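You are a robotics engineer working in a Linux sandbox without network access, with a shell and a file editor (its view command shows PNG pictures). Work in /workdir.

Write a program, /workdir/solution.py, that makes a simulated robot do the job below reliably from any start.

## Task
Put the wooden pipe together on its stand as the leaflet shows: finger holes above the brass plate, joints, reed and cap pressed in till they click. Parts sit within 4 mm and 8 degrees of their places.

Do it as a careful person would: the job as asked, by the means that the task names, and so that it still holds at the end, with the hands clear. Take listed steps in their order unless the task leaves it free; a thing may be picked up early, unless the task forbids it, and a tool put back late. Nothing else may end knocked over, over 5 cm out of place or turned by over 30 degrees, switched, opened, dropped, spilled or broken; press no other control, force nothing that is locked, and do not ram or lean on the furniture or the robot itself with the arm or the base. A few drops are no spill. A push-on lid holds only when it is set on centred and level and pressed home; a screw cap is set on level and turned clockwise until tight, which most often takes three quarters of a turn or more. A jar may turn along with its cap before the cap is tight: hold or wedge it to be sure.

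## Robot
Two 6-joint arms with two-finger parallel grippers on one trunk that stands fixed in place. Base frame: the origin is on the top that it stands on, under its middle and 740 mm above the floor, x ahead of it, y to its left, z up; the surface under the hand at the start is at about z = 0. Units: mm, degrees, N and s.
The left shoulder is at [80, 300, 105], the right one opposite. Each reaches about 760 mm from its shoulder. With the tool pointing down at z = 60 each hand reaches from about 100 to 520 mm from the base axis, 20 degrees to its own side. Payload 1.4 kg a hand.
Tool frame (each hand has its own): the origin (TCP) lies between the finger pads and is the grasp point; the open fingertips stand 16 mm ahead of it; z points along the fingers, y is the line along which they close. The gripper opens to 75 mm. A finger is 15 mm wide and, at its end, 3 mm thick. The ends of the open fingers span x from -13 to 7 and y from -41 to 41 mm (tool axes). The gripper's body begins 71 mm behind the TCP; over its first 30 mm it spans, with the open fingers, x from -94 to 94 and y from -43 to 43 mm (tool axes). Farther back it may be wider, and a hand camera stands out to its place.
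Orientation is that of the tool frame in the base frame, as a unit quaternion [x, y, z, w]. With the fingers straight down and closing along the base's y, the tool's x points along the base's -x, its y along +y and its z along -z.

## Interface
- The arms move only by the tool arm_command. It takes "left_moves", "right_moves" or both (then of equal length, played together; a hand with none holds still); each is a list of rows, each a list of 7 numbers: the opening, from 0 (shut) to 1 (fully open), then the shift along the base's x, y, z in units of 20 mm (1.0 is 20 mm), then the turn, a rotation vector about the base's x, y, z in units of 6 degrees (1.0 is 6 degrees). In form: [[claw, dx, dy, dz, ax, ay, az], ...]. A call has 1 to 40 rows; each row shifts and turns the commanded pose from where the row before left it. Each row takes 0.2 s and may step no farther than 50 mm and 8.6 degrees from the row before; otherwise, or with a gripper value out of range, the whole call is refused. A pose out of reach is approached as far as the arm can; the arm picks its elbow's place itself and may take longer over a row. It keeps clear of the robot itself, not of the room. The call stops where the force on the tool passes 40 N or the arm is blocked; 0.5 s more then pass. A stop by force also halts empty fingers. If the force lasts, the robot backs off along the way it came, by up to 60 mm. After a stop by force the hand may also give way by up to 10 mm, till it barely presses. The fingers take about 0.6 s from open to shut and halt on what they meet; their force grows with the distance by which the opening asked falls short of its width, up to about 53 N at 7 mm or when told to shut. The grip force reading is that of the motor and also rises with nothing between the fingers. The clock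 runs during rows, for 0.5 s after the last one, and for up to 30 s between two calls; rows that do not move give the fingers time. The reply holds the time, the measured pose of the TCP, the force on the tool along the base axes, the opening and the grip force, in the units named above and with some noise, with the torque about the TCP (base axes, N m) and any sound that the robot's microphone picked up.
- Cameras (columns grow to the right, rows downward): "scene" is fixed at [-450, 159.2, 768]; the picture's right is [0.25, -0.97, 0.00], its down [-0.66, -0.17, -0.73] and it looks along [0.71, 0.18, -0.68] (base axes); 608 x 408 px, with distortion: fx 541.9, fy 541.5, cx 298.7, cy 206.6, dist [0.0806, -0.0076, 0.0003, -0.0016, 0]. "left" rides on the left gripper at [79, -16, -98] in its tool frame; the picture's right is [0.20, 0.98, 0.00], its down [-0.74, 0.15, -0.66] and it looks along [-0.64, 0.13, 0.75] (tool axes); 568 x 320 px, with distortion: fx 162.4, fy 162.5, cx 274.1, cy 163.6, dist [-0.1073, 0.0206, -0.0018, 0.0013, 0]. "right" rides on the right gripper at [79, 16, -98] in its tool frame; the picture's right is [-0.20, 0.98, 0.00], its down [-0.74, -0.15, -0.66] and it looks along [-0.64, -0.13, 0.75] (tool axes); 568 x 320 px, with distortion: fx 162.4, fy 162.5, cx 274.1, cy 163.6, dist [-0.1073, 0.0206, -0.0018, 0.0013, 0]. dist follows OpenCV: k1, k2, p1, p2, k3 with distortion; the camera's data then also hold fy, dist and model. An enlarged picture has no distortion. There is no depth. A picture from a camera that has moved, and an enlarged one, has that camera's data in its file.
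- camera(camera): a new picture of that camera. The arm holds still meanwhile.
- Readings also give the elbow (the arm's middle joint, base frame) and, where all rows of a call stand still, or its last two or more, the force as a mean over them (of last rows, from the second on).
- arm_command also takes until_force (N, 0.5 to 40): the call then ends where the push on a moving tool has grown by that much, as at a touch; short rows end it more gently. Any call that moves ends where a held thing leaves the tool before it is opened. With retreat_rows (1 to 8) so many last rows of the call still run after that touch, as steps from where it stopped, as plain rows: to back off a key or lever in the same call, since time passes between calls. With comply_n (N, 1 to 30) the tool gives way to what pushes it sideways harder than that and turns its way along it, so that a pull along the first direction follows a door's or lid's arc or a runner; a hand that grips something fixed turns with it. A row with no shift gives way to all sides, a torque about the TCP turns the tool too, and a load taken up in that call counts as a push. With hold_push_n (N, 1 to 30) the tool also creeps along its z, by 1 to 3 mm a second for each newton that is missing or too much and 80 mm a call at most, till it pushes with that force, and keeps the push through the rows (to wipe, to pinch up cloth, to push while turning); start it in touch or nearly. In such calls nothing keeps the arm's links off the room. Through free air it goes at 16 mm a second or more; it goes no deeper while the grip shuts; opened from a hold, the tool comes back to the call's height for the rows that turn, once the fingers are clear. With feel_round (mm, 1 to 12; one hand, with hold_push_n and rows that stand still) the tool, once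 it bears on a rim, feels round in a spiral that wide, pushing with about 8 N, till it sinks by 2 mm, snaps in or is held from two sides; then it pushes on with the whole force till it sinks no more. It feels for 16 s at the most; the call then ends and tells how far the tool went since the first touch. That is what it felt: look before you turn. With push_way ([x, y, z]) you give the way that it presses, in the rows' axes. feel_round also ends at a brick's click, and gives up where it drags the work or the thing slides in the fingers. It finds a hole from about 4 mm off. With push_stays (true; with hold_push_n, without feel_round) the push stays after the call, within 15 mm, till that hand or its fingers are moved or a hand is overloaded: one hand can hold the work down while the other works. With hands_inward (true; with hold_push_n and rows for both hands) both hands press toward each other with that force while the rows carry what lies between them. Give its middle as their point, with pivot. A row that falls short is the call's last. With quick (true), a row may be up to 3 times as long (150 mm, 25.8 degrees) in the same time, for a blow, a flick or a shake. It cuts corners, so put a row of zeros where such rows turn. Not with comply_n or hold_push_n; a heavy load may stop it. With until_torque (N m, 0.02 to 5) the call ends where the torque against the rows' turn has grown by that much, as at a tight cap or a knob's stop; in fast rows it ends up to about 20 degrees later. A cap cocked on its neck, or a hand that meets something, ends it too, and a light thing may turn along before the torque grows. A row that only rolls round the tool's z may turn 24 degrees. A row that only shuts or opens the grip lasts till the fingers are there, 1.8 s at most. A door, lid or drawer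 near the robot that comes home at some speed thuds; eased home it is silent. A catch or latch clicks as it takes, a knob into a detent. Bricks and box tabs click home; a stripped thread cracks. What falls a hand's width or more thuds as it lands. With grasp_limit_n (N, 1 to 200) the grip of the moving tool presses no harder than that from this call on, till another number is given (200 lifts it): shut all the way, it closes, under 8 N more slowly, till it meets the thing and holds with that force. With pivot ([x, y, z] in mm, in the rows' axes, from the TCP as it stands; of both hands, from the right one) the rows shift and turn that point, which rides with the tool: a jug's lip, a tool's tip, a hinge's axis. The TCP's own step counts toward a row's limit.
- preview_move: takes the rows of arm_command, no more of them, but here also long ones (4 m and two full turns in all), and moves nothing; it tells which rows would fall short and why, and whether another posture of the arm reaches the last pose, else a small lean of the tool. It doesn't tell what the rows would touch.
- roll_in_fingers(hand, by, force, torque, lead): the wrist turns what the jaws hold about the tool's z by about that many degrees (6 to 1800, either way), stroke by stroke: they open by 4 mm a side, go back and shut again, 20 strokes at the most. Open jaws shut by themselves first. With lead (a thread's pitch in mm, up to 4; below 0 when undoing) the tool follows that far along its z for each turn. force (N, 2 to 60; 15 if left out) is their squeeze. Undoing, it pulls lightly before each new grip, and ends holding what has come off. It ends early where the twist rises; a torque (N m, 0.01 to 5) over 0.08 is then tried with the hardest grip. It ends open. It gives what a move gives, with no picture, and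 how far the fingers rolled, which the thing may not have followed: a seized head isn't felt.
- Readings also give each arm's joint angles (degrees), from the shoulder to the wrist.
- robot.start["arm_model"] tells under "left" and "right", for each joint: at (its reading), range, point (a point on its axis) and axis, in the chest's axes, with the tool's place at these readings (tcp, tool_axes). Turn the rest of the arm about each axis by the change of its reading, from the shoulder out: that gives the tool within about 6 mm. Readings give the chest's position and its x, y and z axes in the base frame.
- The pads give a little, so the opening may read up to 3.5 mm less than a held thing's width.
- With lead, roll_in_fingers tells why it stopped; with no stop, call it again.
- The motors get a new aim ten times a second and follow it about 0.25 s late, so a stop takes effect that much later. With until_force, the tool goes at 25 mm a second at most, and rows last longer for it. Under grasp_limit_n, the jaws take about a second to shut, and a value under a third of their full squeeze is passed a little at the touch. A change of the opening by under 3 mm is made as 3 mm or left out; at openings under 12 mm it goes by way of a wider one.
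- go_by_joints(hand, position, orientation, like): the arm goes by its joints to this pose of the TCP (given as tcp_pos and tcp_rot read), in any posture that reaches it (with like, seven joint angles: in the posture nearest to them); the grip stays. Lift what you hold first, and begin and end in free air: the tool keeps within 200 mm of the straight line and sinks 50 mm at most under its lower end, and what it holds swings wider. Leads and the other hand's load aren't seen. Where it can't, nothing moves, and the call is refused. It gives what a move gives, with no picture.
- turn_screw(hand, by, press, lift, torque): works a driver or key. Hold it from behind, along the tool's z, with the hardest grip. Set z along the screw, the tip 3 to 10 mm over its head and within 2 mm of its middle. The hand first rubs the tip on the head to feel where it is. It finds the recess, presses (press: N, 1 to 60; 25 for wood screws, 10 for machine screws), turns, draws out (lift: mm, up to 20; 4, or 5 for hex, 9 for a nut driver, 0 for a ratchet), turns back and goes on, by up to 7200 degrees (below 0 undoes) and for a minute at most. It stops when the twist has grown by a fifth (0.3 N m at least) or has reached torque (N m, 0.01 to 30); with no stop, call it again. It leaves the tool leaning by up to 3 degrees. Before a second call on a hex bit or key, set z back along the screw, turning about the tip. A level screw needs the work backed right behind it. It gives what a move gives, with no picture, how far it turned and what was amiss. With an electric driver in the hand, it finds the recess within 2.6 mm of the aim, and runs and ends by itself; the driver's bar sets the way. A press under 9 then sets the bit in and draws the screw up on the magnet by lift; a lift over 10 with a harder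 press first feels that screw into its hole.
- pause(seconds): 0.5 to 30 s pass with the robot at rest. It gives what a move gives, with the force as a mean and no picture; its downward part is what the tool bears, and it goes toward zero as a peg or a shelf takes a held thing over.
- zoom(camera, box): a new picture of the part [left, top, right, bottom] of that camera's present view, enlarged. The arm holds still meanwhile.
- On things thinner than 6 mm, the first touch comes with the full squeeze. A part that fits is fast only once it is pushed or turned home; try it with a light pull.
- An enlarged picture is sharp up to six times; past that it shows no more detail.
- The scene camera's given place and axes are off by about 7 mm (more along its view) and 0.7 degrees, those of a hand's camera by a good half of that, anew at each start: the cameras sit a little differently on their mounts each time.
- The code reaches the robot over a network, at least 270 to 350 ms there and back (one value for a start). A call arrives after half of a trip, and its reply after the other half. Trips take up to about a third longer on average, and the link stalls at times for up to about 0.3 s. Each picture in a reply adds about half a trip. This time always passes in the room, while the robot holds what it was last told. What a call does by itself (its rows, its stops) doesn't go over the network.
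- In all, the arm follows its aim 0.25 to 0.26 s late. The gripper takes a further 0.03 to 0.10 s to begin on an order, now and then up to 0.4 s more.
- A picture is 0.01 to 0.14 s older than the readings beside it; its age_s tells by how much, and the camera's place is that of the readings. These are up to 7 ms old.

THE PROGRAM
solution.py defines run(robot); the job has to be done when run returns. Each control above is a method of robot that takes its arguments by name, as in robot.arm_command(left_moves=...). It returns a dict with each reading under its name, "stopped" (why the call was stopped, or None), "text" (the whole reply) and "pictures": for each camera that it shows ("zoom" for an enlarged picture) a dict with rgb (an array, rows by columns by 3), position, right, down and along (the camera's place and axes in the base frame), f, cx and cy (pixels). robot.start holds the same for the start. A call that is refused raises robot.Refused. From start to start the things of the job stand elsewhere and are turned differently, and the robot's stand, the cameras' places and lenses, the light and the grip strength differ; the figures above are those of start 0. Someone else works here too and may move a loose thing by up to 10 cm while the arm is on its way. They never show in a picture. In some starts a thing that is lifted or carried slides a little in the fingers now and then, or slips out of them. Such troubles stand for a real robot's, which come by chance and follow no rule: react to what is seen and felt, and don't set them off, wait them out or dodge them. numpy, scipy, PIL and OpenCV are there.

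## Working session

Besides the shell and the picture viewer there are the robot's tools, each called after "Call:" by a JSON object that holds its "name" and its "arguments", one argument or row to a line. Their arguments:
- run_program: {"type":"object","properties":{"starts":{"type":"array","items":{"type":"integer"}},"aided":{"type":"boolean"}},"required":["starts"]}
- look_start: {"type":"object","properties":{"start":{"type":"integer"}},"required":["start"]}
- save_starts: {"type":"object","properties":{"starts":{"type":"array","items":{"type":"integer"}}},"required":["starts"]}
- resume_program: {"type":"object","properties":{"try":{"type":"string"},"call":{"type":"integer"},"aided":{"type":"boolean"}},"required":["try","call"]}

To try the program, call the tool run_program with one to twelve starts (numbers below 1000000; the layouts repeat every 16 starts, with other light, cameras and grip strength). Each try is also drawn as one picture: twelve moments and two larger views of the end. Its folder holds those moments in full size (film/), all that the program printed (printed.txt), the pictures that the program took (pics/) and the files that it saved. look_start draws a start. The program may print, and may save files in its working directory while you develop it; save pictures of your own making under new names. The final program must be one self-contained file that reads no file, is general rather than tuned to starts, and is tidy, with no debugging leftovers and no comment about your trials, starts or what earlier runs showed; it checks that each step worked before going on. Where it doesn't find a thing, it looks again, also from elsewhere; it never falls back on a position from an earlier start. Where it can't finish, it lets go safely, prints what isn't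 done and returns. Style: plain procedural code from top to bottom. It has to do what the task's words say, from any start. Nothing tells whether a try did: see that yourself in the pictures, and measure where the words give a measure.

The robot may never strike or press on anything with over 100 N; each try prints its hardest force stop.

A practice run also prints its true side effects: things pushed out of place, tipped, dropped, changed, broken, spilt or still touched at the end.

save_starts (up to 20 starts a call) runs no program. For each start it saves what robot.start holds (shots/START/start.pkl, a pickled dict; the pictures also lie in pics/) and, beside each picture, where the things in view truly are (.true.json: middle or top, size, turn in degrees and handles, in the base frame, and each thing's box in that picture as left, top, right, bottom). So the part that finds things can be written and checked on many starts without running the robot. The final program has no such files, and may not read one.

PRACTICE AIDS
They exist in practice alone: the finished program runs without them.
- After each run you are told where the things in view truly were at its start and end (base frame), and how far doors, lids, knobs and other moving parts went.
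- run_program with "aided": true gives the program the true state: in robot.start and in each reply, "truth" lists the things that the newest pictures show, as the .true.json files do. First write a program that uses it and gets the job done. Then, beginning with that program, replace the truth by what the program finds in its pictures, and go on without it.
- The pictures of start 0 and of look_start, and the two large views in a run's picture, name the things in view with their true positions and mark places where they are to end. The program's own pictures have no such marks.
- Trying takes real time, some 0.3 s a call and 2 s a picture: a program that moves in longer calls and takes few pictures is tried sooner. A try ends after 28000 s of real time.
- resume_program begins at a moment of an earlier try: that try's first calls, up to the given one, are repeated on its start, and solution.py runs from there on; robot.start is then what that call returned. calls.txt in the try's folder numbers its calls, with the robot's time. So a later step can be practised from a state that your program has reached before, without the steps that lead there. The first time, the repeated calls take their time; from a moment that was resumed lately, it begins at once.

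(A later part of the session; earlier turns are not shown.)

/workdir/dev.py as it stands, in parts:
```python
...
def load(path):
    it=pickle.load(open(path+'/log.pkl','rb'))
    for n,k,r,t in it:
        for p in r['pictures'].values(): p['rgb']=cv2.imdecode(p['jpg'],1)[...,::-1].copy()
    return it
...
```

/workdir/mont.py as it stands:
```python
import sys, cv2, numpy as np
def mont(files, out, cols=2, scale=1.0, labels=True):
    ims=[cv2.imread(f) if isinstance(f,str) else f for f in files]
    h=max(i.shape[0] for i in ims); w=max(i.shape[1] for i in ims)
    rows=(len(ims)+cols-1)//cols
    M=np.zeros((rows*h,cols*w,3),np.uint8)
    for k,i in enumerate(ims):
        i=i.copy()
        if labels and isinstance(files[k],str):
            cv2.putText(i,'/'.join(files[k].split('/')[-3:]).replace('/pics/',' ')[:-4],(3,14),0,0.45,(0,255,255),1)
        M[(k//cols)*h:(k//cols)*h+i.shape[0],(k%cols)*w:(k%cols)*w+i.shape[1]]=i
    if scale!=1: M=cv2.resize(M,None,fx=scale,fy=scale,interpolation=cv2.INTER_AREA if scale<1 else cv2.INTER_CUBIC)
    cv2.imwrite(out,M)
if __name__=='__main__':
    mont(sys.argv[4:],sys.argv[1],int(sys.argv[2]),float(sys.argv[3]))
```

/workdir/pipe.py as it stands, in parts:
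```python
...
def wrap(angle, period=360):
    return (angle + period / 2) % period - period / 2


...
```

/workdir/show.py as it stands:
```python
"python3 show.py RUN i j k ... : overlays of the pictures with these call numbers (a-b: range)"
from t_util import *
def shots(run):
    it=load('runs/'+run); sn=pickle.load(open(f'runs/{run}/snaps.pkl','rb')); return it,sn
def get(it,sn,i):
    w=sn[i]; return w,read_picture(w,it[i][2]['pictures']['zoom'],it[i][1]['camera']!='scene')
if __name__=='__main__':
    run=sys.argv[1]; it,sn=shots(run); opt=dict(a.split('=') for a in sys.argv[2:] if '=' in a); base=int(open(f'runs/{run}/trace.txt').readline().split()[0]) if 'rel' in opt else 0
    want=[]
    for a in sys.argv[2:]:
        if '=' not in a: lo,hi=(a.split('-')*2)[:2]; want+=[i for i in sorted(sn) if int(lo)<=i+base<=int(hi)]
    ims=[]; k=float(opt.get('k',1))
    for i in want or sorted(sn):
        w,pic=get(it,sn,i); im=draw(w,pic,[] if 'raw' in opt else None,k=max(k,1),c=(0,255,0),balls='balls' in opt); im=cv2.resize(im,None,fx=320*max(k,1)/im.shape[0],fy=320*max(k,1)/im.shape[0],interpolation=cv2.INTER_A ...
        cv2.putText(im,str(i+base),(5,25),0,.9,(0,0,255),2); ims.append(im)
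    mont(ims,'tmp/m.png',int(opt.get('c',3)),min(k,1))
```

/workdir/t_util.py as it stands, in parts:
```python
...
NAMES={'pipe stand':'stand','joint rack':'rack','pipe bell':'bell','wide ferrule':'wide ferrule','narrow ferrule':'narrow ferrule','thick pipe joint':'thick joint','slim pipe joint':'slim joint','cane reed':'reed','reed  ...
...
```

Call:
{"name": "run_program", "arguments": {
  "starts": [0,1,2,3,4,5,6,7,8,9,10,11],
  "aided": true
}}

```text
start 0: the program ran to its end; ended at 931 s after 587 calls; force stops 0; side effects: none; picture: runs/013_start0/film.png
truly, at the start (base frame, mm): pipe stand middle [430.0, 289.0, 34.0], turned 40.0 degrees; pipe bell middle [302.0, 468.0, 32.0], turned -152.0 degrees; wide ferrule middle [255.0, 394.0, 6.0], turned -4.0 degrees; narrow ferrule middle [210.0, 272.0, 6.0], turned 60.0 degrees; thick pipe joint middle [327.0, 345.0, 15.0], turned -47.0 degrees; slim pipe joint middle [88.0, 158.0, 61.0], turned 173.0 degrees; cane reed middle [37.0, 131.0, 33.0], turned -152.0 degrees; reed cap middle [310.0, 110.0, 12.0], turned -37.0 degrees; leaflet middle [549.0, 69.0, 133.0], turned -137.0 degrees; joint rack middle [88.0, 158.0, 12.0], turned -152.0 degrees
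truly, at the end (base frame, mm): pipe stand middle [430.0, 289.0, 34.0], turned 40.0 degrees; pipe bell middle [430.0, 288.0, 56.0], turned 88.0 degrees; wide ferrule middle [430.0, 288.0, 82.0], turned -117.0 degrees; narrow ferrule middle [433.0, 288.0, 172.0], turned 140.0 degrees; thick pipe joint middle [431.0, 288.0, 125.0], turned 41.0 degrees; slim pipe joint middle [433.0, 288.0, 215.0], turned 44.0 degrees; reed cap middle [435.0, 287.0, 283.0], turned -171.0 degrees; leaflet middle [549.0, 69.0, 133.0], turned -137.0 degrees
The pipe is together.

start 1: the program ran to its end; ended at 617 s after 385 calls; force stops 0; side effects: none; picture: runs/013_start1/film.png
truly, at the start (base frame, mm): pipe stand middle [402.0, 575.0, 34.0], turned 90.0 degrees; pipe bell middle [368.0, 230.0, 32.0], turned -168.0 degrees; wide ferrule middle [572.0, 417.0, 6.0], turned 179.0 degrees; narrow ferrule middle [145.0, 347.0, 6.0], turned -37.0 degrees; thick pipe joint middle [236.0, 436.0, 15.0], turned 35.0 degrees; slim pipe joint middle [138.0, 113.0, 61.0], turned -147.0 degrees; reed cap middle [237.0, 293.0, 12.0], turned -134.0 degrees; leaflet middle [524.0, 63.0, 133.0], turned -138.0 degrees; joint rack middle [138.0, 113.0, 12.0], turned -112.0 degrees
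truly, at the end (base frame, mm): pipe stand middle [402.0, 575.0, 34.0], turned 90.0 degrees; pipe bell middle [403.0, 576.0, 56.0], turned -142.0 degrees; wide ferrule middle [402.0, 576.0, 82.0], turned -176.0 degrees; narrow ferrule middle [145.0, 347.0, 6.0], turned -37.0 degrees; thick pipe joint middle [403.0, 575.0, 125.0], turned 90.0 degrees; slim pipe joint middle [138.0, 113.0, 61.0], turned -147.0 degrees; reed cap middle [237.0, 293.0, 12.0], turned -134.0 degrees; joint rack middle [138.0, 113.0, 12.0], turned -112.0 degrees; leaflet middle [524.0, 63.0, 133.0], turned -138.0 degrees
Not done: narrow ferrule, slim joint, reed, cap.

start 2: the program ran to its end; ended at 1347 s after 842 calls; force stops 0; side effects: none; picture: runs/013_start2/film.png
truly, at the start (base frame, mm): pipe stand middle [388.0, 554.0, 34.0], turned 116.0 degrees; pipe bell middle [550.0, 459.0, 32.0], turned -20.0 degrees; wide ferrule middle [571.0, 596.0, 6.0], turned -138.0 degrees; narrow ferrule middle [312.0, 202.0, 6.0], turned -99.0 degrees; thick pipe joint middle [290.0, 420.0, 15.0], turned -110.0 degrees; slim pipe joint middle [135.0, 110.0, 61.0], turned -179.0 degrees; reed cap middle [223.0, 392.0, 12.0], turned -126.0 degrees; leaflet middle [453.0, 61.0, 133.0], turned -124.0 degrees; joint rack middle [135.0, 110.0, 12.0], turned -144.0 degrees
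truly, at the end (base frame, mm): pipe stand middle [388.0, 554.0, 34.0], turned 116.0 degrees; pipe bell middle [387.0, 554.0, 56.0], turned -58.0 degrees; wide ferrule middle [387.0, 554.0, 82.0], turned 164.0 degrees; narrow ferrule middle [387.0, 555.0, 172.0], turned -84.0 degrees; thick pipe joint middle [387.0, 554.0, 125.0], turned 73.0 degrees; slim pipe joint middle [387.0, 557.0, 215.0], turned 72.0 degrees; cane reed middle [387.0, 558.0, 277.0], turned -121.0 degrees; reed cap middle [294.0, 375.0, 12.0], turned -167.0 degrees; joint rack middle [133.0, 110.0, 12.0], turned -145.0 degrees; leaflet middle [453.0, 61.0, 133.0], turned -124.0 degrees
Not done: cap.

start 3: the program ran to its end; ended at 1216 s after 737 calls; force stops 0; side effects: none; picture: runs/013_start3/film.png
truly, at the start (base frame, mm): pipe stand middle [228.0, -342.0, 34.0], turned 116.0 degrees; pipe bell middle [317.0, -223.0, 32.0], turned 18.0 degrees; wide ferrule middle [65.0, -137.0, 6.0], turned -154.0 degrees; narrow ferrule middle [71.0, 48.0, 6.0], turned -19.0 degrees; thick pipe joint middle [372.0, -577.0, 15.0], turned -137.0 degrees; slim pipe joint middle [448.0, -406.0, 61.0], turned -43.0 degrees; cane reed middle [506.0, -414.0, 33.0], turned -8.0 degrees; reed cap middle [204.0, -181.0, 12.0], turned 30.0 degrees; leaflet middle [415.0, -14.0, 133.0], turned -34.0 degrees; joint rack middle [448.0, -406.0, 12.0], turned -8.0 degrees
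truly, at the end (base frame, mm): pipe stand middle [265.0, -357.0, 34.0], turned 115.0 degrees; pipe bell middle [265.0, -357.0, 56.0], turned -31.0 degrees; wide ferrule middle [265.0, -357.0, 82.0], turned 121.0 degrees; narrow ferrule middle [267.0, -356.0, 172.0], turned -115.0 degrees; thick pipe joint middle [266.0, -356.0, 125.0], turned 116.0 degrees; slim pipe joint middle [267.0, -355.0, 215.0], turned 116.0 degrees; reed cap middle [268.0, -354.0, 283.0], turned 175.0 degrees; joint rack middle [450.0, -406.0, 12.0], turned -8.0 degrees; leaflet middle [415.0, -14.0, 133.0], turned -34.0 degrees
The pipe is together.

start 4: the program ran to its end; ended at 1140 s after 753 calls; force stops 0; side effects: none; picture: runs/013_start4/film.png
truly, at the start (base frame, mm): pipe stand middle [260.0, 452.0, 34.0], turned -48.0 degrees; pipe bell middle [394.0, 618.0, 32.0], turned -116.0 degrees; wide ferrule middle [495.0, 403.0, 6.0], turned 13.0 degrees; narrow ferrule middle [391.0, 466.0, 6.0], turned 112.0 degrees; thick pipe joint middle [302.0, 248.0, 15.0], turned 131.0 degrees; slim pipe joint middle [156.0, 201.0, 61.0], turned -134.0 degrees; cane reed middle [147.0, 144.0, 33.0], turned -99.0 degrees; reed cap middle [423.0, 351.0, 12.0], turned 85.0 degrees; joint rack middle [156.0, 201.0, 12.0], turned -99.0 degrees; leaflet middle [540.0, 73.0, 133.0], turned -125.0 degrees
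truly, at the end (base frame, mm): pipe stand middle [260.0, 452.0, 34.0], turned -48.0 degrees; pipe bell middle [259.0, 453.0, 56.0], turned -80.0 degrees; wide ferrule middle [259.0, 453.0, 82.0], turned 74.0 degrees; narrow ferrule middle [259.0, 454.0, 172.0], turned 122.0 degrees; thick pipe joint middle [259.0, 453.0, 125.0], turned -51.0 degrees; slim pipe joint middle [259.0, 454.0, 215.0], turned -50.0 degrees; cane reed middle [259.0, 455.0, 277.0], turned -41.0 degrees; reed cap middle [259.0, 455.0, 283.0], turned -177.0 degrees; joint rack middle [156.0, 200.0, 12.0], turned -99.0 degrees; leaflet middle [540.0, 73.0, 133.0], turned -125.0 degrees
The pipe is together.

start 5: the program ran to its end; ended at 1003 s after 628 calls; force stops 0; side effects: none; picture: runs/013_start5/film.png
truly, at the start (base frame, mm): pipe stand middle [222.0, -395.0, 34.0], turned 1.0 degrees; pipe bell middle [367.0, -245.0, 32.0], turned -37.0 degrees; wide ferrule middle [16.0, -134.0, 6.0], turned 84.0 degrees; narrow ferrule middle [260.0, -251.0, 6.0], turned 77.0 degrees; thick pipe joint middle [463.0, -549.0, 15.0], turned 77.0 degrees; slim pipe joint middle [526.0, -494.0, 61.0], turned -77.0 degrees; cane reed middle [569.0, -533.0, 33.0], turned -42.0 degrees; reed cap middle [415.0, -319.0, 12.0], turned 160.0 degrees; joint rack middle [526.0, -494.0, 12.0], turned -42.0 degrees; leaflet middle [499.0, -82.0, 133.0], turned -61.0 degrees
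truly, at the end (base frame, mm): pipe stand middle [258.0, -418.0, 34.0], turned 2.0 degrees; pipe bell middle [257.0, -418.0, 56.0], turned -176.0 degrees; wide ferrule middle [257.0, -418.0, 82.0], turned -125.0 degrees; narrow ferrule middle [257.0, -418.0, 172.0], turned 89.0 degrees; thick pipe joint middle [257.0, -418.0, 125.0], turned 2.0 degrees; slim pipe joint middle [257.0, -418.0, 215.0], turned 2.0 degrees; cane reed middle [257.0, -419.0, 277.0], turned 2.0 degrees; reed cap middle [257.0, -419.0, 283.0], turned 177.0 degrees; joint rack middle [528.0, -498.0, 12.0], turned -42.0 degrees; leaflet middle [499.0, -82.0, 133.0], turned -61.0 degrees
The pipe is together.

start 6: the program ran to its end; ended at 1040 s after 686 calls; force stops 0; side effects: none; picture: runs/013_start6/film.png
truly, at the start (base frame, mm): pipe stand middle [494.0, -307.0, 34.0], turned 127.0 degrees; pipe bell middle [354.0, -213.0, 32.0], turned 79.0 degrees; wide ferrule middle [138.0, -196.0, 6.0], turned -155.0 degrees; narrow ferrule middle [140.0, -397.0, 6.0], turned -71.0 degrees; thick pipe joint middle [290.0, -64.0, 15.0], turned 61.0 degrees; slim pipe joint middle [375.0, -498.0, 61.0], turned -73.0 degrees; cane reed middle [420.0, -534.0, 33.0], turned -38.0 degrees; reed cap middle [254.0, -294.0, 12.0], turned 126.0 degrees; joint rack middle [375.0, -498.0, 12.0], turned -38.0 degrees; leaflet middle [542.0, -70.0, 133.0], turned -47.0 degrees
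truly, at the end (base frame, mm): pipe stand middle [494.0, -307.0, 34.0], turned 127.0 degrees; pipe bell middle [493.0, -307.0, 56.0], turned 43.0 degrees; wide ferrule middle [493.0, -306.0, 82.0], turned 169.0 degrees; narrow ferrule middle [493.0, -306.0, 172.0], turned 45.0 degrees; thick pipe joint middle [493.0, -307.0, 125.0], turned 125.0 degrees; slim pipe joint middle [492.0, -307.0, 215.0], turned 120.0 degrees; reed cap middle [492.0, -308.0, 283.0], turned -178.0 degrees; leaflet middle [542.0, -70.0, 133.0], turned -47.0 degrees; joint rack middle [375.0, -498.0, 12.0], turned -39.0 degrees
The pipe is together.

start 7: the program ran to its end; ended at 933 s after 618 calls; force stops 0; side effects: none; picture: runs/013_start7/film.png
truly, at the start (base frame, mm): pipe stand middle [344.0, -194.0, 34.0], turned 119.0 degrees; pipe bell middle [287.0, -377.0, 32.0], turned -31.0 degrees; wide ferrule middle [134.0, -80.0, 6.0], turned -75.0 degrees; narrow ferrule middle [341.0, -525.0, 6.0], turned -126.0 degrees; thick pipe joint middle [189.0, -473.0, 15.0], turned 93.0 degrees; slim pipe joint middle [490.0, -494.0, 61.0], turned -93.0 degrees; cane reed middle [521.0, -543.0, 33.0], turned -58.0 degrees; reed cap middle [218.0, -261.0, 12.0], turned -92.0 degrees; joint rack middle [490.0, -494.0, 12.0], turned -58.0 degrees; leaflet middle [515.0, -68.0, 133.0], turned -46.0 degrees
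truly, at the end (base frame, mm): pipe stand middle [344.0, -194.0, 34.0], turned 119.0 degrees; pipe bell middle [345.0, -195.0, 56.0], turned -43.0 degrees; wide ferrule middle [345.0, -194.0, 82.0], turned -176.0 degrees; narrow ferrule middle [345.0, -194.0, 172.0], turned -85.0 degrees; thick pipe joint middle [345.0, -195.0, 125.0], turned 95.0 degrees; slim pipe joint middle [344.0, -195.0, 215.0], turned 113.0 degrees; reed cap middle [344.0, -195.0, 283.0], turned 140.0 degrees; leaflet middle [515.0, -68.0, 133.0], turned -46.0 degrees; joint rack middle [491.0, -495.0, 12.0], turned -58.0 degrees
The slim joint slipped out of the fingers.
The pipe is together.

start 8: the program ran to its end; ended at 631 s after 307 calls; force stops 0; side effects: bb cap on the floor; picture: runs/013_start8/film.png
truly, at the start (base frame, mm): pipe stand middle [299.0, -243.0, 34.0], turned 28.0 degrees; pipe bell middle [201.0, -113.0, 32.0], turned -172.0 degrees; wide ferrule middle [148.0, -184.0, 6.0], turned 116.0 degrees; narrow ferrule middle [355.0, -99.0, 6.0], turned -47.0 degrees; thick pipe joint middle [197.0, -354.0, 15.0], turned 101.0 degrees; slim pipe joint middle [379.0, -453.0, 61.0], turned -78.0 degrees; cane reed middle [422.0, -493.0, 33.0], turned -43.0 degrees; reed cap middle [313.0, -575.0, 12.0], turned 156.0 degrees; joint rack middle [379.0, -453.0, 12.0], turned -43.0 degrees; leaflet middle [560.0, -63.0, 133.0], turned -44.0 degrees
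truly, at the end (base frame, mm): pipe stand middle [299.0, -243.0, 34.0], turned 28.0 degrees; pipe bell middle [201.0, -113.0, 32.0], turned -172.0 degrees; wide ferrule middle [148.0, -184.0, 6.0], turned 116.0 degrees; narrow ferrule middle [355.0, -99.0, 6.0], turned -47.0 degrees; thick pipe joint middle [197.0, -354.0, 15.0], turned 101.0 degrees; slim pipe joint middle [314.0, -577.0, 61.0], turned -57.0 degrees; cane reed middle [366.0, -601.0, 33.0], turned -25.0 degrees; leaflet middle [560.0, -63.0, 133.0], turned -44.0 degrees
Not done: bell, wide ferrule, thick joint, narrow ferrule, slim joint, reed, cap.

start 9: the program ran to its end; ended at 1257 s after 734 calls; force stops 0; side effects: none; picture: runs/013_start9/film.png
truly, at the start (base frame, mm): pipe stand middle [277.0, -254.0, 34.0], turned 155.0 degrees; pipe bell middle [202.0, -112.0, 32.0], turned -83.0 degrees; wide ferrule middle [137.0, -226.0, 6.0], turned 33.0 degrees; narrow ferrule middle [76.0, -82.0, 6.0], turned -136.0 degrees; thick pipe joint middle [336.0, -591.0, 15.0], turned -140.0 degrees; slim pipe joint middle [496.0, -382.0, 61.0], turned -110.0 degrees; cane reed middle [511.0, -438.0, 33.0], turned -75.0 degrees; joint rack middle [496.0, -382.0, 12.0], turned -75.0 degrees; leaflet middle [500.0, -123.0, 133.0], turned -47.0 degrees
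truly, at the end (base frame, mm): pipe stand middle [316.0, -249.0, 34.0], turned 155.0 degrees; pipe bell middle [316.0, -248.0, 56.0], turned -143.0 degrees; wide ferrule middle [315.0, -248.0, 82.0], turned -67.0 degrees; narrow ferrule middle [316.0, -248.0, 172.0], turned 91.0 degrees; thick pipe joint middle [316.0, -248.0, 125.0], turned 156.0 degrees; slim pipe joint middle [316.0, -248.0, 215.0], turned 153.0 degrees; cane reed middle [317.0, -248.0, 277.0], turned 143.0 degrees; reed cap middle [19.0, -128.0, 12.0], turned -39.0 degrees; leaflet middle [500.0, -123.0, 133.0], turned -47.0 degrees
Not done: cap.

start 10: the program ran to its end; ended at 910 s after 595 calls; force stops 0; side effects: none; picture: runs/013_start10/film.png
truly, at the start (base frame, mm): pipe stand middle [416.0, -286.0, 34.0], turned 42.0 degrees; pipe bell middle [217.0, -183.0, 32.0], turned -12.0 degrees; wide ferrule middle [86.0, -117.0, 6.0], turned 56.0 degrees; narrow ferrule middle [208.0, -341.0, 6.0], turned -37.0 degrees; thick pipe joint middle [465.0, -659.0, 15.0], turned -20.0 degrees; slim pipe joint middle [497.0, -456.0, 61.0], turned -72.0 degrees; cane reed middle [543.0, -491.0, 33.0], turned -37.0 degrees; reed cap middle [362.0, -466.0, 12.0], turned -137.0 degrees; joint rack middle [497.0, -456.0, 12.0], turned -37.0 degrees; leaflet middle [534.0, -92.0, 133.0], turned -47.0 degrees
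truly, at the end (base frame, mm): pipe stand middle [417.0, -286.0, 34.0], turned 42.0 degrees; pipe bell middle [417.0, -285.0, 56.0], turned -131.0 degrees; wide ferrule middle [417.0, -285.0, 82.0], turned -154.0 degrees; narrow ferrule middle [419.0, -284.0, 172.0], turned -75.0 degrees; thick pipe joint middle [418.0, -285.0, 125.0], turned 41.0 degrees; slim pipe joint middle [420.0, -283.0, 215.0], turned 44.0 degrees; cane reed middle [422.0, -283.0, 277.0], turned 66.0 degrees; reed cap middle [422.0, -282.0, 283.0], turned 177.0 degrees; joint rack middle [498.0, -456.0, 12.0], turned -36.0 degrees; leaflet middle [534.0, -92.0, 133.0], turned -47.0 degrees
The pipe is together.

start 11: the program ran to its end; ended at 980 s after 633 calls; force stops 0; side effects: none; picture: runs/013_start11/film.png
truly, at the start (base frame, mm): pipe stand middle [312.0, -284.0, 34.0], turned -49.0 degrees; pipe bell middle [260.0, -458.0, 32.0], turned -112.0 degrees; wide ferrule middle [155.0, -102.0, 6.0], turned -134.0 degrees; narrow ferrule middle [188.0, -312.0, 6.0], turned 113.0 degrees; thick pipe joint middle [606.0, -427.0, 15.0], turned 114.0 degrees; slim pipe joint middle [448.0, -529.0, 61.0], turned -87.0 degrees; reed cap middle [349.0, -546.0, 12.0], turned 132.0 degrees; joint rack middle [448.0, -529.0, 12.0], turned -52.0 degrees; leaflet middle [449.0, -70.0, 133.0], turned -60.0 degrees
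truly, at the end (base frame, mm): pipe stand middle [312.0, -284.0, 34.0], turned -49.0 degrees; pipe bell middle [312.0, -284.0, 56.0], turned 3.0 degrees; wide ferrule middle [312.0, -284.0, 82.0], turned -133.0 degrees; narrow ferrule middle [312.0, -284.0, 172.0], turned 36.0 degrees; thick pipe joint middle [312.0, -284.0, 125.0], turned -50.0 degrees; slim pipe joint middle [312.0, -284.0, 215.0], turned -50.0 degrees; reed cap middle [312.0, -285.0, 283.0], turned 153.0 degrees; joint rack middle [448.0, -528.0, 12.0], turned -52.0 degrees; leaflet middle [449.0, -70.0, 133.0], turned -60.0 degrees
The pipe is together.
```

```bash
cd /workdir && cat > t_end.py <<'E'
"python3 t_end.py 013 : end state of aided runs against the stand"
from t_util import *
import glob,re
def ends(run):
    it=pickle.load(open(run+'/log.pkl','rb')); k={}
    for n,a,r,t in it:
        for x in r.get('truth') or []: k[NAMES[x['name']]]=x
    return k
for run in sorted(glob.glob('runs/%s_*'%sys.argv[1]),key=lambda r:int(r.split('start')[1])):
    k=ends(run); s=k['stand']
    print(run[5:],' | '.join('%s %+.0f,%+.0f,%.0f t%.1f'%(n[:4],k[n]['centre'][0]-s['centre'][0],k[n]['centre'][1]-s['centre'][1],k[n]['centre'][2],k[n]['tilt'])+(' y%+.0f'%wrap(k[n]['yaw']-s['yaw'],180 if n=='reed' else 360) if n in('thick joint','slim joint','reed') else '') for n in('bell','thick joint','slim joint','reed','cap') if n in k))
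E
python3 t_end.py 013; python3 - <<'E'
import pickle
it=pickle.load(open('/workdir/runs/013_start0/log.pkl','rb'))
print([r['truth'] for n,a,r,t in it if r.get('truth')][-1][:2])
E
```

```text
013_start0 bell +0,-1,56 t0.0 | thic +1,-1,125 t1.0 y+1 | slim +3,-1,215 t1.0 y+4 | reed +4,-2,277 t1.0 y-25 | cap +5,-2,283 t1.0
013_start1 bell +1,+1,56 t0.0 | thic +1,+0,125 t0.0 y+0 | slim -264,-462,61 t0.0 y+123 | reed -286,-516,33 t0.0 y-22 | cap -165,-282,12 t90.0
013_start2 bell -1,+0,56 t0.0 | thic -1,+0,125 t1.0 y-43 | slim -1,+3,215 t2.0 y-44 | reed -1,+4,277 t2.0 y-57 | cap -94,-179,12 t90.0
013_start3 bell +0,+0,56 t0.0 | thic +1,+1,125 t1.0 y+1 | slim +2,+2,215 t1.0 y+1 | reed +3,+3,277 t1.0 y-7 | cap +3,+3,283 t1.0
013_start4 bell -1,+1,56 t0.0 | thic -1,+1,125 t1.0 y-3 | slim -1,+2,215 t1.0 y-2 | reed -1,+3,277 t1.0 y+7 | cap -1,+3,283 t1.0
013_start5 bell -1,+0,56 t0.0 | thic -1,+0,125 t0.0 y+0 | slim -1,+0,215 t0.0 y+0 | reed -1,-1,277 t0.0 y+0 | cap -1,-1,283 t0.0
013_start6 bell -1,+0,56 t0.0 | thic -1,+0,125 t0.0 y-2 | slim -2,+0,215 t1.0 y-7 | reed -2,-1,277 t1.0 y-1 | cap -2,-1,283 t1.0
013_start7 bell +1,-1,56 t0.0 | thic +1,-1,125 t0.0 y-24 | slim +0,-1,215 t0.0 y-6 | reed +0,-1,277 t0.0 y-1 | cap +0,-1,283 t0.0
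013_start8 bell -98,+130,32 t0.0 | thic -102,-111,15 t91.0 y+73 | slim +15,-334,61 t0.0 y-85 | reed +67,-358,33 t0.0 y-53 | cap -159,-564,-728 t90.0
013_start9 bell +0,+1,56 t0.0 | thic +0,+1,125 t0.0 y+1 | slim +0,+1,215 t0.0 y-2 | reed +1,+1,277 t0.0 y-12 | cap -297,+121,12 t90.0
013_start10 bell +0,+1,56 t0.0 | thic +1,+1,125 t1.0 y-1 | slim +3,+3,215 t2.0 y+2 | reed +5,+3,277 t2.0 y+24 | cap +5,+4,283 t2.0
013_start11 bell +0,+0,56 t0.0 | thic +0,+0,125 t0.0 y-1 | slim +0,+0,215 t0.0 y-1 | reed +0,-1,277 t0.0 y+40 | cap +0,-1,283 t0.0
[{'name': 'pipe stand', 'centre': [430.0, 289.0, 34.0], 'size': [120.0, 120.0, 68.0], 'yaw': 40.0, 'tilt': 0, 'foot_top_z': [0.0, 68.0]}, {'name': 'pipe bell', 'centre': [430.0, 288.0, 56.0], 'size': [70.0, 70.0, 64.0], 'yaw': 88.0, 'tilt': 0, 'foot_top_z': [24.0, 88.0]}]
```

```bash
cd /workdir && grep -n "fit_part(narrow" runs/013_start1/trace.txt | head -2; awk '/fit_part\(narrow/{p=1} p' runs/013_start1/trace.txt | cut -c1-190 | head -90
```

```text
357: 277  435.6 fit_part(narrow ferrule)
 277  435.6 fit_part(narrow ferrule)
 277  435.6   fetch(narrow ferrule)
 277  435.6     locate(narrow ferrule)
 277  435.6       inspect(narrow ferrule)
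 279  440.6           travel([ 16.8 -45.6 145.8  59.6  -8.4  47.0]) -> True
 279  440.6         go_look([150.4 344.6   5.6],145.65,fn) -> True
 280  440.6         recheck narrow ferrule hand 1.39 1.39 313 surprise 7.21 [-0.5 -0.2 -0.1  0.0  0.1 -0.0]
 282  448.1           travel([ 20.6 -43.0 140.2  58.7   4.8 -24.9]) -> True
 282  448.1         go_look([149.9 344.5   5.6],145.65,fn) -> True
 283  448.1         recheck narrow ferrule hand 1.40 1.41 257 surprise 3.99 [-0.2 -0.3 -0.1 -0.1  0.0  0.0]
 283  448.1        -> True
 283  448.1      -> True
 283  448.1     plan narrow ferrule -inf pick -inf put -inf spin 0 az 0 tilt 0.00 roll 0 h 8 feasible 39 123
 283  448.1     relay -2.82 T[348.6 377.7   0.0]
 283  448.1     bring(narrow ferrule,<ns>)
 283  448.1       take(narrow ferrule,T[ 0.8 -0.6 19.5])
 287  451.0         travel([ 40.4 -29.9 140.2  72.8  -1.3 -36.6]) -> False
 287  451.0        -> False
 287  451.0     locate(narrow ferrule)
 287  451.0       inspect(narrow ferrule)
 289  457.3           travel([ 17.8 -46.4 150.4  54.7  -0.4  51.5]) -> True
 289  457.3         go_look([149.7 344.1   5.5],145.65,fn) -> True
 290  457.3         recheck narrow ferrule hand 1.39 1.39 332 surprise 0.46 [-0.1 -0.1 -0.0 -0.0  0.0  0.0]
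 292  465.2           travel([ 18.2 -47.0 149.6  56.5 -16.8 -38.0]) -> True
 292  465.2         go_look([149.6 344.1   5.5],145.65,fn) -> True
 293  465.2         recheck narrow ferrule hand 1.48 1.48 320 surprise 3.25 [-0.2 -0.0 -0.0  0.0  0.1 -0.0]
 293  465.2        -> True
 293  465.2      -> True
 293  465.2     plan narrow ferrule -inf pick -inf put -inf spin 0 az 0 tilt 0.00 roll 0 h 8 feasible 39 123
 293  465.2     relay -3.81 T[273.6 186.2   0.0]
 293  465.2     bring(narrow ferrule,<ns>)
 293  465.2       take(narrow ferrule,T[-2.3 -0.9 19.3])
 296  475.2         travel([ -0.9 -23.4 138.8  73.7  -5.3  42.0]) -> True
 297  475.2         recheck narrow ferrule hand 1.30 1.30 457 surprise 1.09 [ 0.0  0.1  0.0 -0.0  0.0 -0.0]
 298  475.2         recheck narrow ferrule scene 1.48 1.48 187 surprise 0.49 [ 0.0 -0.0 -0.0 -0.0  0.0  0.0]
 301  481.1        -> False
 301  481.1     locate(narrow ferrule)
 301  481.1       inspect(narrow ferrule)
 303  483.9           travel([ 22.9 -22.1 138.2  66.6   0.3  43.9]) -> True
 303  483.9         go_look([149.5 344.0   5.5],145.65,fn) -> True
 304  483.9         recheck narrow ferrule hand 1.44 1.44 348 surprise 2.35 [ 0.0 -0.0 -0.0  0.0  0.0  0.0]
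 306  489.5           travel([ 25.9 -27.8 139.6  61.0   1.2 -23.9]) -> True
 306  489.5         go_look([149.5 344.0   5.5],145.65,fn) -> True
 307  489.5         recheck narrow ferrule hand 1.42 1.42 314 surprise 1.66 [ 0.1  0.1 -0.0  0.0 -0.0  0.0]
 307  489.5        -> True
 307  489.5      -> True
 307  489.5     plan narrow ferrule -inf pick -inf put -inf spin 0 az 0 tilt 0.00 roll 0 h 8 feasible 39 123
 307  489.5     relay -3.75 T[377.7 272.8   0.0]
 307  489.5     bring(narrow ferrule,<ns>)
 307  489.5       take(narrow ferrule,T[-2.3 -0.9 19.3])
 310  498.7         travel([ -0.8 -23.4 138.8  73.7  -5.3  42.1]) -> True
 311  498.7         recheck narrow ferrule hand 1.23 1.25 460 surprise 1.53 [-0.0  0.1 -0.0  0.0  0.0  0.0]
 312  498.7         recheck narrow ferrule scene 1.48 1.48 187 surprise 0.49 [ 0.0 -0.0 -0.0 -0.0  0.0  0.0]
 315  504.7        -> False
 315  504.7     locate(narrow ferrule)
 315  504.7       inspect(narrow ferrule)
 317  507.2           travel([ 34.7 -27.3 138.7  62.6  -1.4  46.5]) -> True
 317  507.2         go_look([149.6 344.2   5.5],145.65,fn) -> True
 318  507.2         recheck narrow ferrule hand 1.50 1.50 301 surprise 2.40 [ 0.1  0.0  0.0  0.0 -0.0  0.0]
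 320  512.7           travel([  4.1 -34.8 141.5  56.6 -14.0 -26.4]) -> True
 320  512.7         go_look([149.7 344.2   5.5],145.65,fn) -> True
 321  512.7         recheck narrow ferrule hand 1.55 1.54 253 surprise 1.87 [ 0.1  0.1  0.0  0.0 -0.0  0.0]
 321  512.7        -> True
 321  512.7      -> True
 321  512.7     plan narrow ferrule -inf pick -inf put -inf spin 0 az 0 tilt 0.00 roll 0 h 8 feasible 40 123
 321  512.7     relay -4.01 T[359.9 221.0   0.0]
 321  512.7     bring(narrow ferrule,<ns>)
 321  512.7       take(narrow ferrule,T[-2.3 -0.9 19.3])
 324  522.0         travel([ -0.8 -23.4 138.8  73.7  -5.3  42.0]) -> True
 325  522.0         recheck narrow ferrule hand 1.23 1.24 459 surprise 1.40 [ 0.0  0.1  0.0  0.0  0.0 -0.0]
 326  522.0         recheck narrow ferrule scene 1.49 1.49 187 surprise 0.50 [ 0.0 -0.0 -0.0 -0.0  0.0  0.0]
 329  528.1        -> False
 329  528.1     locate(narrow ferrule)
 329  528.1       inspect(narrow ferrule)
 331  531.0           travel([ 44.0 -20.5 131.7  68.4   1.1  39.2]) -> True
 331  531.0         go_look([149.8 344.3   5.5],145.65,fn) -> True
 332  531.0         recheck narrow ferrule hand 1.49 1.49 291 surprise 2.66 [ 0.0  0.0  0.0  0.0 -0.0  0.0]
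 334  535.5           travel([  4.9 -22.6 134.4  61.7  -2.5 -18.4]) -> True
 334  535.5         go_look([149.9 344.4   5.6],145.65,fn) -> True
 335  535.5         recheck narrow ferrule hand 1.49 1.49 271 surprise 0.56 [ 0.0  0.0 -0.0 -0.0 -0.0  0.0]
 335  535.5        -> True
 335  535.5      -> True
 335  535.5     plan narrow ferrule -inf pick -inf put -inf spin 0 az 0 tilt 0.00 roll 0 h 8 feasible 40 123
 335  535.5     relay -4.31 T[243.6 371.6   0.0]
 335  535.5     bring(narrow ferrule,<ns>)
 335  535.5       take(narrow ferrule,T[-2.3 -0.9 19.3])
 338  543.0         travel([ -0.8 -23.3 138.8  73.7  -5.3  42.0]) -> True
 339  543.0         recheck narrow ferrule hand 1.30 1.30 457 surprise 1.68 [ 0.0  0.1  0.0 -0.0 -0.0 -0.0]
 340  543.0         recheck narrow ferrule scene 1.49 1.49 187 surprise 0.34 [ 0.0 -0.0 -0.0 -0.0  0.0  0.0]
 343  549.1        -> False
```

```bash
cd /workdir && python3 - <<'E'
from t_util import *
it=pickle.load(open('/workdir/runs/013_start1/log.pkl','rb'))
for i in list(range(284,288))+list(range(294,302)):
    n,a,r,t=it[i]; print(i,n,len(a.get('left_moves',[])),r.get('left_joint angles'),r.get('left_tcp_pos'),r.get('left_ft_force'),r.get('stopped'),[l[:250] for l in r['text'].split('\n') if not l.startswith(('left','right','chest','t:'))])
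E
```

```text
284 arm_command 2 [-20.0, -42.9, 0.0, 140.4, 58.6, 85.8, 25.4] [212.6, 322.3, 91.9] [-0.3, 1.1, 0.9] None []
285 preview_move 7 None None None None []
286 preview_move 8 None None None None []
287 preview_move 10 None None None None []
294 arm_command 2 [-18.2, -46.0, 0.0, 149.7, 55.9, 106.9, 37.9] [179.8, 363.0, 50.6] [-0.6, 0.5, 0.3] None []
295 preview_move 28 None None None None ['every row is in reach']
296 arm_command 28 [0.9, -23.8, 0.0, 139.2, 73.2, 95.6, -42.1] [153.6, 344.2, 66.6] [0.7, 1.0, 0.6] None []
297 zoom 0 None None None None ['5.67 times; it has an f, cx and cy of its own']
298 zoom 0 None None None None ['6.01 times; it has an f, cx and cy of its own']
299 arm_command 2 [0.7, -23.2, 0.0, 139.6, 72.5, 95.5, -42.1] [153.8, 344.1, 63.8] [0.1, 0.2, 1.1] None []
300 arm_command 2 [0.7, -23.2, 0.0, 139.6, 72.5, 95.5, -42.1] [153.9, 344.2, 63.8] [0.3, -0.2, 0.1] None []
301 arm_command 8 [2.2, -23.7, 0.0, 129.9, 82.9, 95.4, -40.9] [157.5, 340.4, 107.5] [-0.3, 0.5, -0.6] None []
```

```bash
cd /workdir && awk '/fit_part\(cap/{p=1} p' runs/013_start2/trace.txt | grep -v "go_look\|recheck.*surprise\|lower \|bear " | cut -c1-170 | head -120
```

```text
 569  900.9 fit_part(cap)
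 569  900.9   fetch(cap)
 569  900.9     locate(cap)
 569  900.9       inspect(cap)
 571  907.5           travel([ 43.4   5.1 118.3  57.3   1.6  17.2]) -> True
 574  910.9           travel([ 13.8   2.5 118.3  58.3   0.1  -7.7]) -> True
 575  910.9         twins cap 3.84 3.11
 575  910.9        -> True
 575  910.9      -> True
 575  910.9     plan cap -inf pick -inf put -inf spin -0.00 az 0 tilt 0.00 roll 0 h 24 feasible 12 174
 575  910.9     relay -4.94 T[313.2 347.7  12.0]
 575  910.9     bring(cap,<ns>)
 575  910.9       take(cap,T[-5.0  0.0 26.0])
 578  916.5         travel([ 33.3  -5.8 124.6  63.3   0.7 -23.2]) -> True
 586  925.4         gripped 23.10 [ 0.1  0.3  0.0  0.1  0.0 -0.1]
 586  925.4        -> True
 588  927.7       set_down(cap,T[313.2 347.7  12.0])
 590  934.8         travel([  8.8  -0.5 120.5  62.2   3.7  83.7]) -> True
 597  945.2     locate(cap)
 597  945.2       inspect(cap)
 599  947.0           travel([  7.8  -9.4 123.3  64.6   7.9  70.2]) -> True
 602  951.3           travel([  1.0   5.9 108.1  55.7   3.8   2.6]) -> True
 603  951.3         twins cap 3.99 2.83
 603  951.3        -> True
 603  951.3      -> True
 603  951.3     plan cap -2.95 pick -0.96 put -1.99 spin -0.00 az 280 tilt 90.00 roll 0 h 34 feasible 28 174
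 603  951.3     bring(cap,<ns>)
 603  951.3       take(cap,T[-5.0  0.0 32.0])
 606  958.9         travel([ 27.5   0.8 118.4  63.1   0.8 -77.8]) -> True
 610  964.2         gripped 23.10 [-1.0  0.9 -0.6 -0.0  0.0 -0.1]
 610  964.2        -> True
 614  973.6       travel([ 38.5 -20.4 114.9  -2.6   3.2  -0.8]) -> True
 615  973.6       insert(cap,395.97)
 615  973.6         line_up(cap,395.97,143)
 616  973.6           recheck cap hand FAIL 0.74 0.81 140
 616  973.6          -> False
 616  973.6        -> False
 617  975.9       set_down(cap,T[310.7 347.0  12.0])
 619  982.9         travel([ 27.5   0.9 119.2  62.1   0.6 -77.0]) -> True
 629  996.6     locate(cap)
 629  996.6       inspect(cap)
 631 1001.9           travel([ 26.2   1.8 112.1  58.2   4.2  28.9]) -> True
 634 1005.1           travel([  6.5   2.0 111.3  57.0   2.9 -21.3]) -> True
 635 1005.1         twins cap 3.76 2.87
 635 1005.1        -> True
 635 1005.1      -> True
 635 1005.1     plan cap -2.95 pick -0.96 put -1.99 spin -0.00 az 280 tilt 90.00 roll 0 h 34 feasible 28 175
 635 1005.1     bring(cap,<ns>)
 635 1005.1       take(cap,T[-5.0  0.0 32.0])
 638 1011.9         travel([ 27.6   0.1 119.2  63.1   0.8 -77.7]) -> True
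 642 1017.1         gripped 22.50 [ 0.7 -0.4 -0.1  0.3  0.2  0.0]
 642 1017.1        -> True
 646 1026.7       travel([ 38.8 -20.5 115.3  -3.2   3.4  -1.8]) -> True
 647 1026.7       recheck cap hand FAIL 0.79 0.78 222
 648 1028.4       set_down(cap,T[308.9 346.2  12.1])
 650 1035.3         travel([ 27.4   0.4 119.6  62.4   0.4 -78.1]) -> True
 659 1047.8     locate(cap)
 659 1047.8       inspect(cap)
 661 1052.2           travel([ 33.1   8.3 107.4  59.1  -0.4   6.5]) -> True
 664 1055.8           travel([  1.1  12.2 106.4  55.7  -0.1   0.8]) -> True
 665 1055.8         twins cap 3.84 2.96
 665 1055.8        -> True
 665 1055.8      -> True
 665 1055.8     plan cap -3.04 pick -1.05 put -1.99 spin -0.00 az 280 tilt 90.00 roll 0 h 34 feasible 24 175
 665 1055.8     bring(cap,<ns>)
 665 1055.8       take(cap,T[-5.0  0.0 32.0])
 668 1063.5         travel([ 28.0  -0.3 119.6  63.0   0.9 -77.8]) -> True
 676 1072.8         gripped 22.50 [ 0.4  0.7  0.7 -0.0 -0.0  0.1]
 676 1072.8        -> True
 680 1082.6       travel([ 38.9 -20.3 114.5  -2.3   3.7  -1.4]) -> True
 681 1082.6       insert(cap,395.98)
 681 1082.6         line_up(cap,395.98,143)
 682 1082.6           recheck cap hand FAIL 0.67 0.77 162
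 682 1082.6          -> False
 682 1082.6        -> False
 683 1085.0       set_down(cap,T[307.8 346.5  11.7])
 685 1091.6         travel([ 27.8  -0.0 120.2  61.8   0.0 -77.6]) -> True
 694 1104.0     locate(cap)
 694 1104.0       inspect(cap)
 696 1108.9           travel([ 29.3   4.9 112.2  59.9   0.5  18.3]) -> True
 699 1112.0           travel([  6.0   6.1 110.9  53.9   1.8  -5.0]) -> True
 700 1112.0         twins cap 3.85 2.91
 700 1112.0        -> True
 700 1112.0      -> True
 700 1112.0     plan cap -3.18 pick -1.18 put -2.00 spin -0.00 az 280 tilt 90.00 roll 0 h 34 feasible 13 175
 700 1112.0     bring(cap,<ns>)
 700 1112.0       take(cap,T[-5.0  0.0 32.0])
 703 1119.4         travel([ 27.9   0.7 118.7  62.9   0.9 -78.0]) -> True
 711 1128.7         gripped 23.10 [-0.7  0.7 -0.6 -0.0  0.1  0.2]
 711 1128.7        -> True
 715 1138.2       travel([ 38.8 -20.0 114.5  -2.7   3.4  -0.9]) -> True
 716 1138.2       insert(cap,395.98)
 716 1138.2         line_up(cap,395.98,143)
 717 1138.2           recheck cap hand FAIL 0.72 0.80 146
 717 1138.2          -> False
 717 1138.2        -> False
 718 1140.6       set_down(cap,T[310.8 348.1  11.6])
 720 1147.7         travel([ 27.9   1.0 119.5  61.9   0.7 -77.3]) -> True
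 727 1158.1     locate(cap)
 727 1158.1       inspect(cap)
 729 1162.9           travel([ 31.4  13.9 106.7  61.2   1.3  13.8]) -> True
 732 1166.2           travel([ -2.3  13.0 102.8  65.9   0.1  -1.5]) -> True
 733 1166.2         twins cap 3.76 2.89
 733 1166.2        -> True
 733 1166.2      -> True
 733 1166.2     plan cap -3.05 pick -1.06 put -2.00 spin -0.00 az 280 tilt 90.00 roll 0 h 34 feasible 24 175
 733 1166.2     bring(cap,<ns>)
 733 1166.2       take(cap,T[-5.0  0.0 32.0])
 736 1173.9         travel([ 28.2   0.1 119.3  62.9   0.8 -77.6]) -> True
 744 1183.5         gripped 22.50 [ 0.2  0.1  0.4 -0.2  0.0  0.1]
 744 1183.5        -> True
 748 1193.2       travel([ 39.0 -20.3 114.8  -2.7   3.7  -1.7]) -> True
 749 1193.2       recheck cap hand FAIL 0.78 0.78 222
 750 1194.9       set_down(cap,T[308.7 348.5  11.7])
 752 1201.4         travel([ 28.2   0.4 119.8  62.2   0.8 -77.8]) -> True
 761 1214.1     locate(cap)
 761 1214.1       inspect(cap)
 763 1218.5           travel([ 37.2   9.3 105.0  63.2   1.3   7.3]) -> True
 766 1222.1           travel([  0.2  14.3 105.9  57.5   1.3   6.7]) -> True
 767 1222.1         twins cap 3.84 2.98
```

```bash
cd /workdir && python3 - <<'E'
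from t_util import *
it=pickle.load(open('/workdir/runs/013_start1/log.pkl','rb'))
print(it[299][1],it[299][2]['text'][-600:])
print(it[285][2]['text'])
E
python3 show.py 013_start2 611-616 647 c=3 k=1
```

```text
{'left_moves': [[0.6, -0.03803382302976814, 0.013900512484781302, -0.28389713830197144, -0.01628833052323302, 0.031117365162896468, 0.00266916170218893], [0.6, -0.04248109471231345, 0.00677469034607725, -0.2740648913136468, -0.02588919388038351, 0.0499262537309271, 0.004245973988607043]]} 00.9, 348.1]
left hand out of reach, approached as far as the arm can: row 1 (row 1: the arm would meet the robot's body; short by 4.0 mm and 0.0 degrees)
right_tcp_pos: [299.2, -242.5, 130.9]
right_tcp_rot: [-0.001, 1.0, 0.001, -0.002]
right_ft_force: [-0.3, 0.3, -0.4]
right_moment: [0.0, -0.03, 0.02]
right_width: 74.9
right_grasp_force: 0.1
right_joint angles: [11.4, 3.9, 0.0, 99.3, 77.0, 89.9, 11.3]
right_elbow: [97.1, -292.1, 368.0]
left joints allow a turn about the tool's z of: [0.0, -20.0]
chest position: [-0.1, 0.0, 104.9]
chest axes: [[1.0, 0.0, 0.0], [0.0, 1.0, 0.0], [0.0, 0.0, 1.0]]
left hand would fall short: row 7 (row 7: the arm would meet the robot's body; short by 7.0 mm and 4.0 degrees; no clear posture reaches the last pose from here; it does with the tool turned by [-15.0, 3.0, 1.0] degrees about the base axes)
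```

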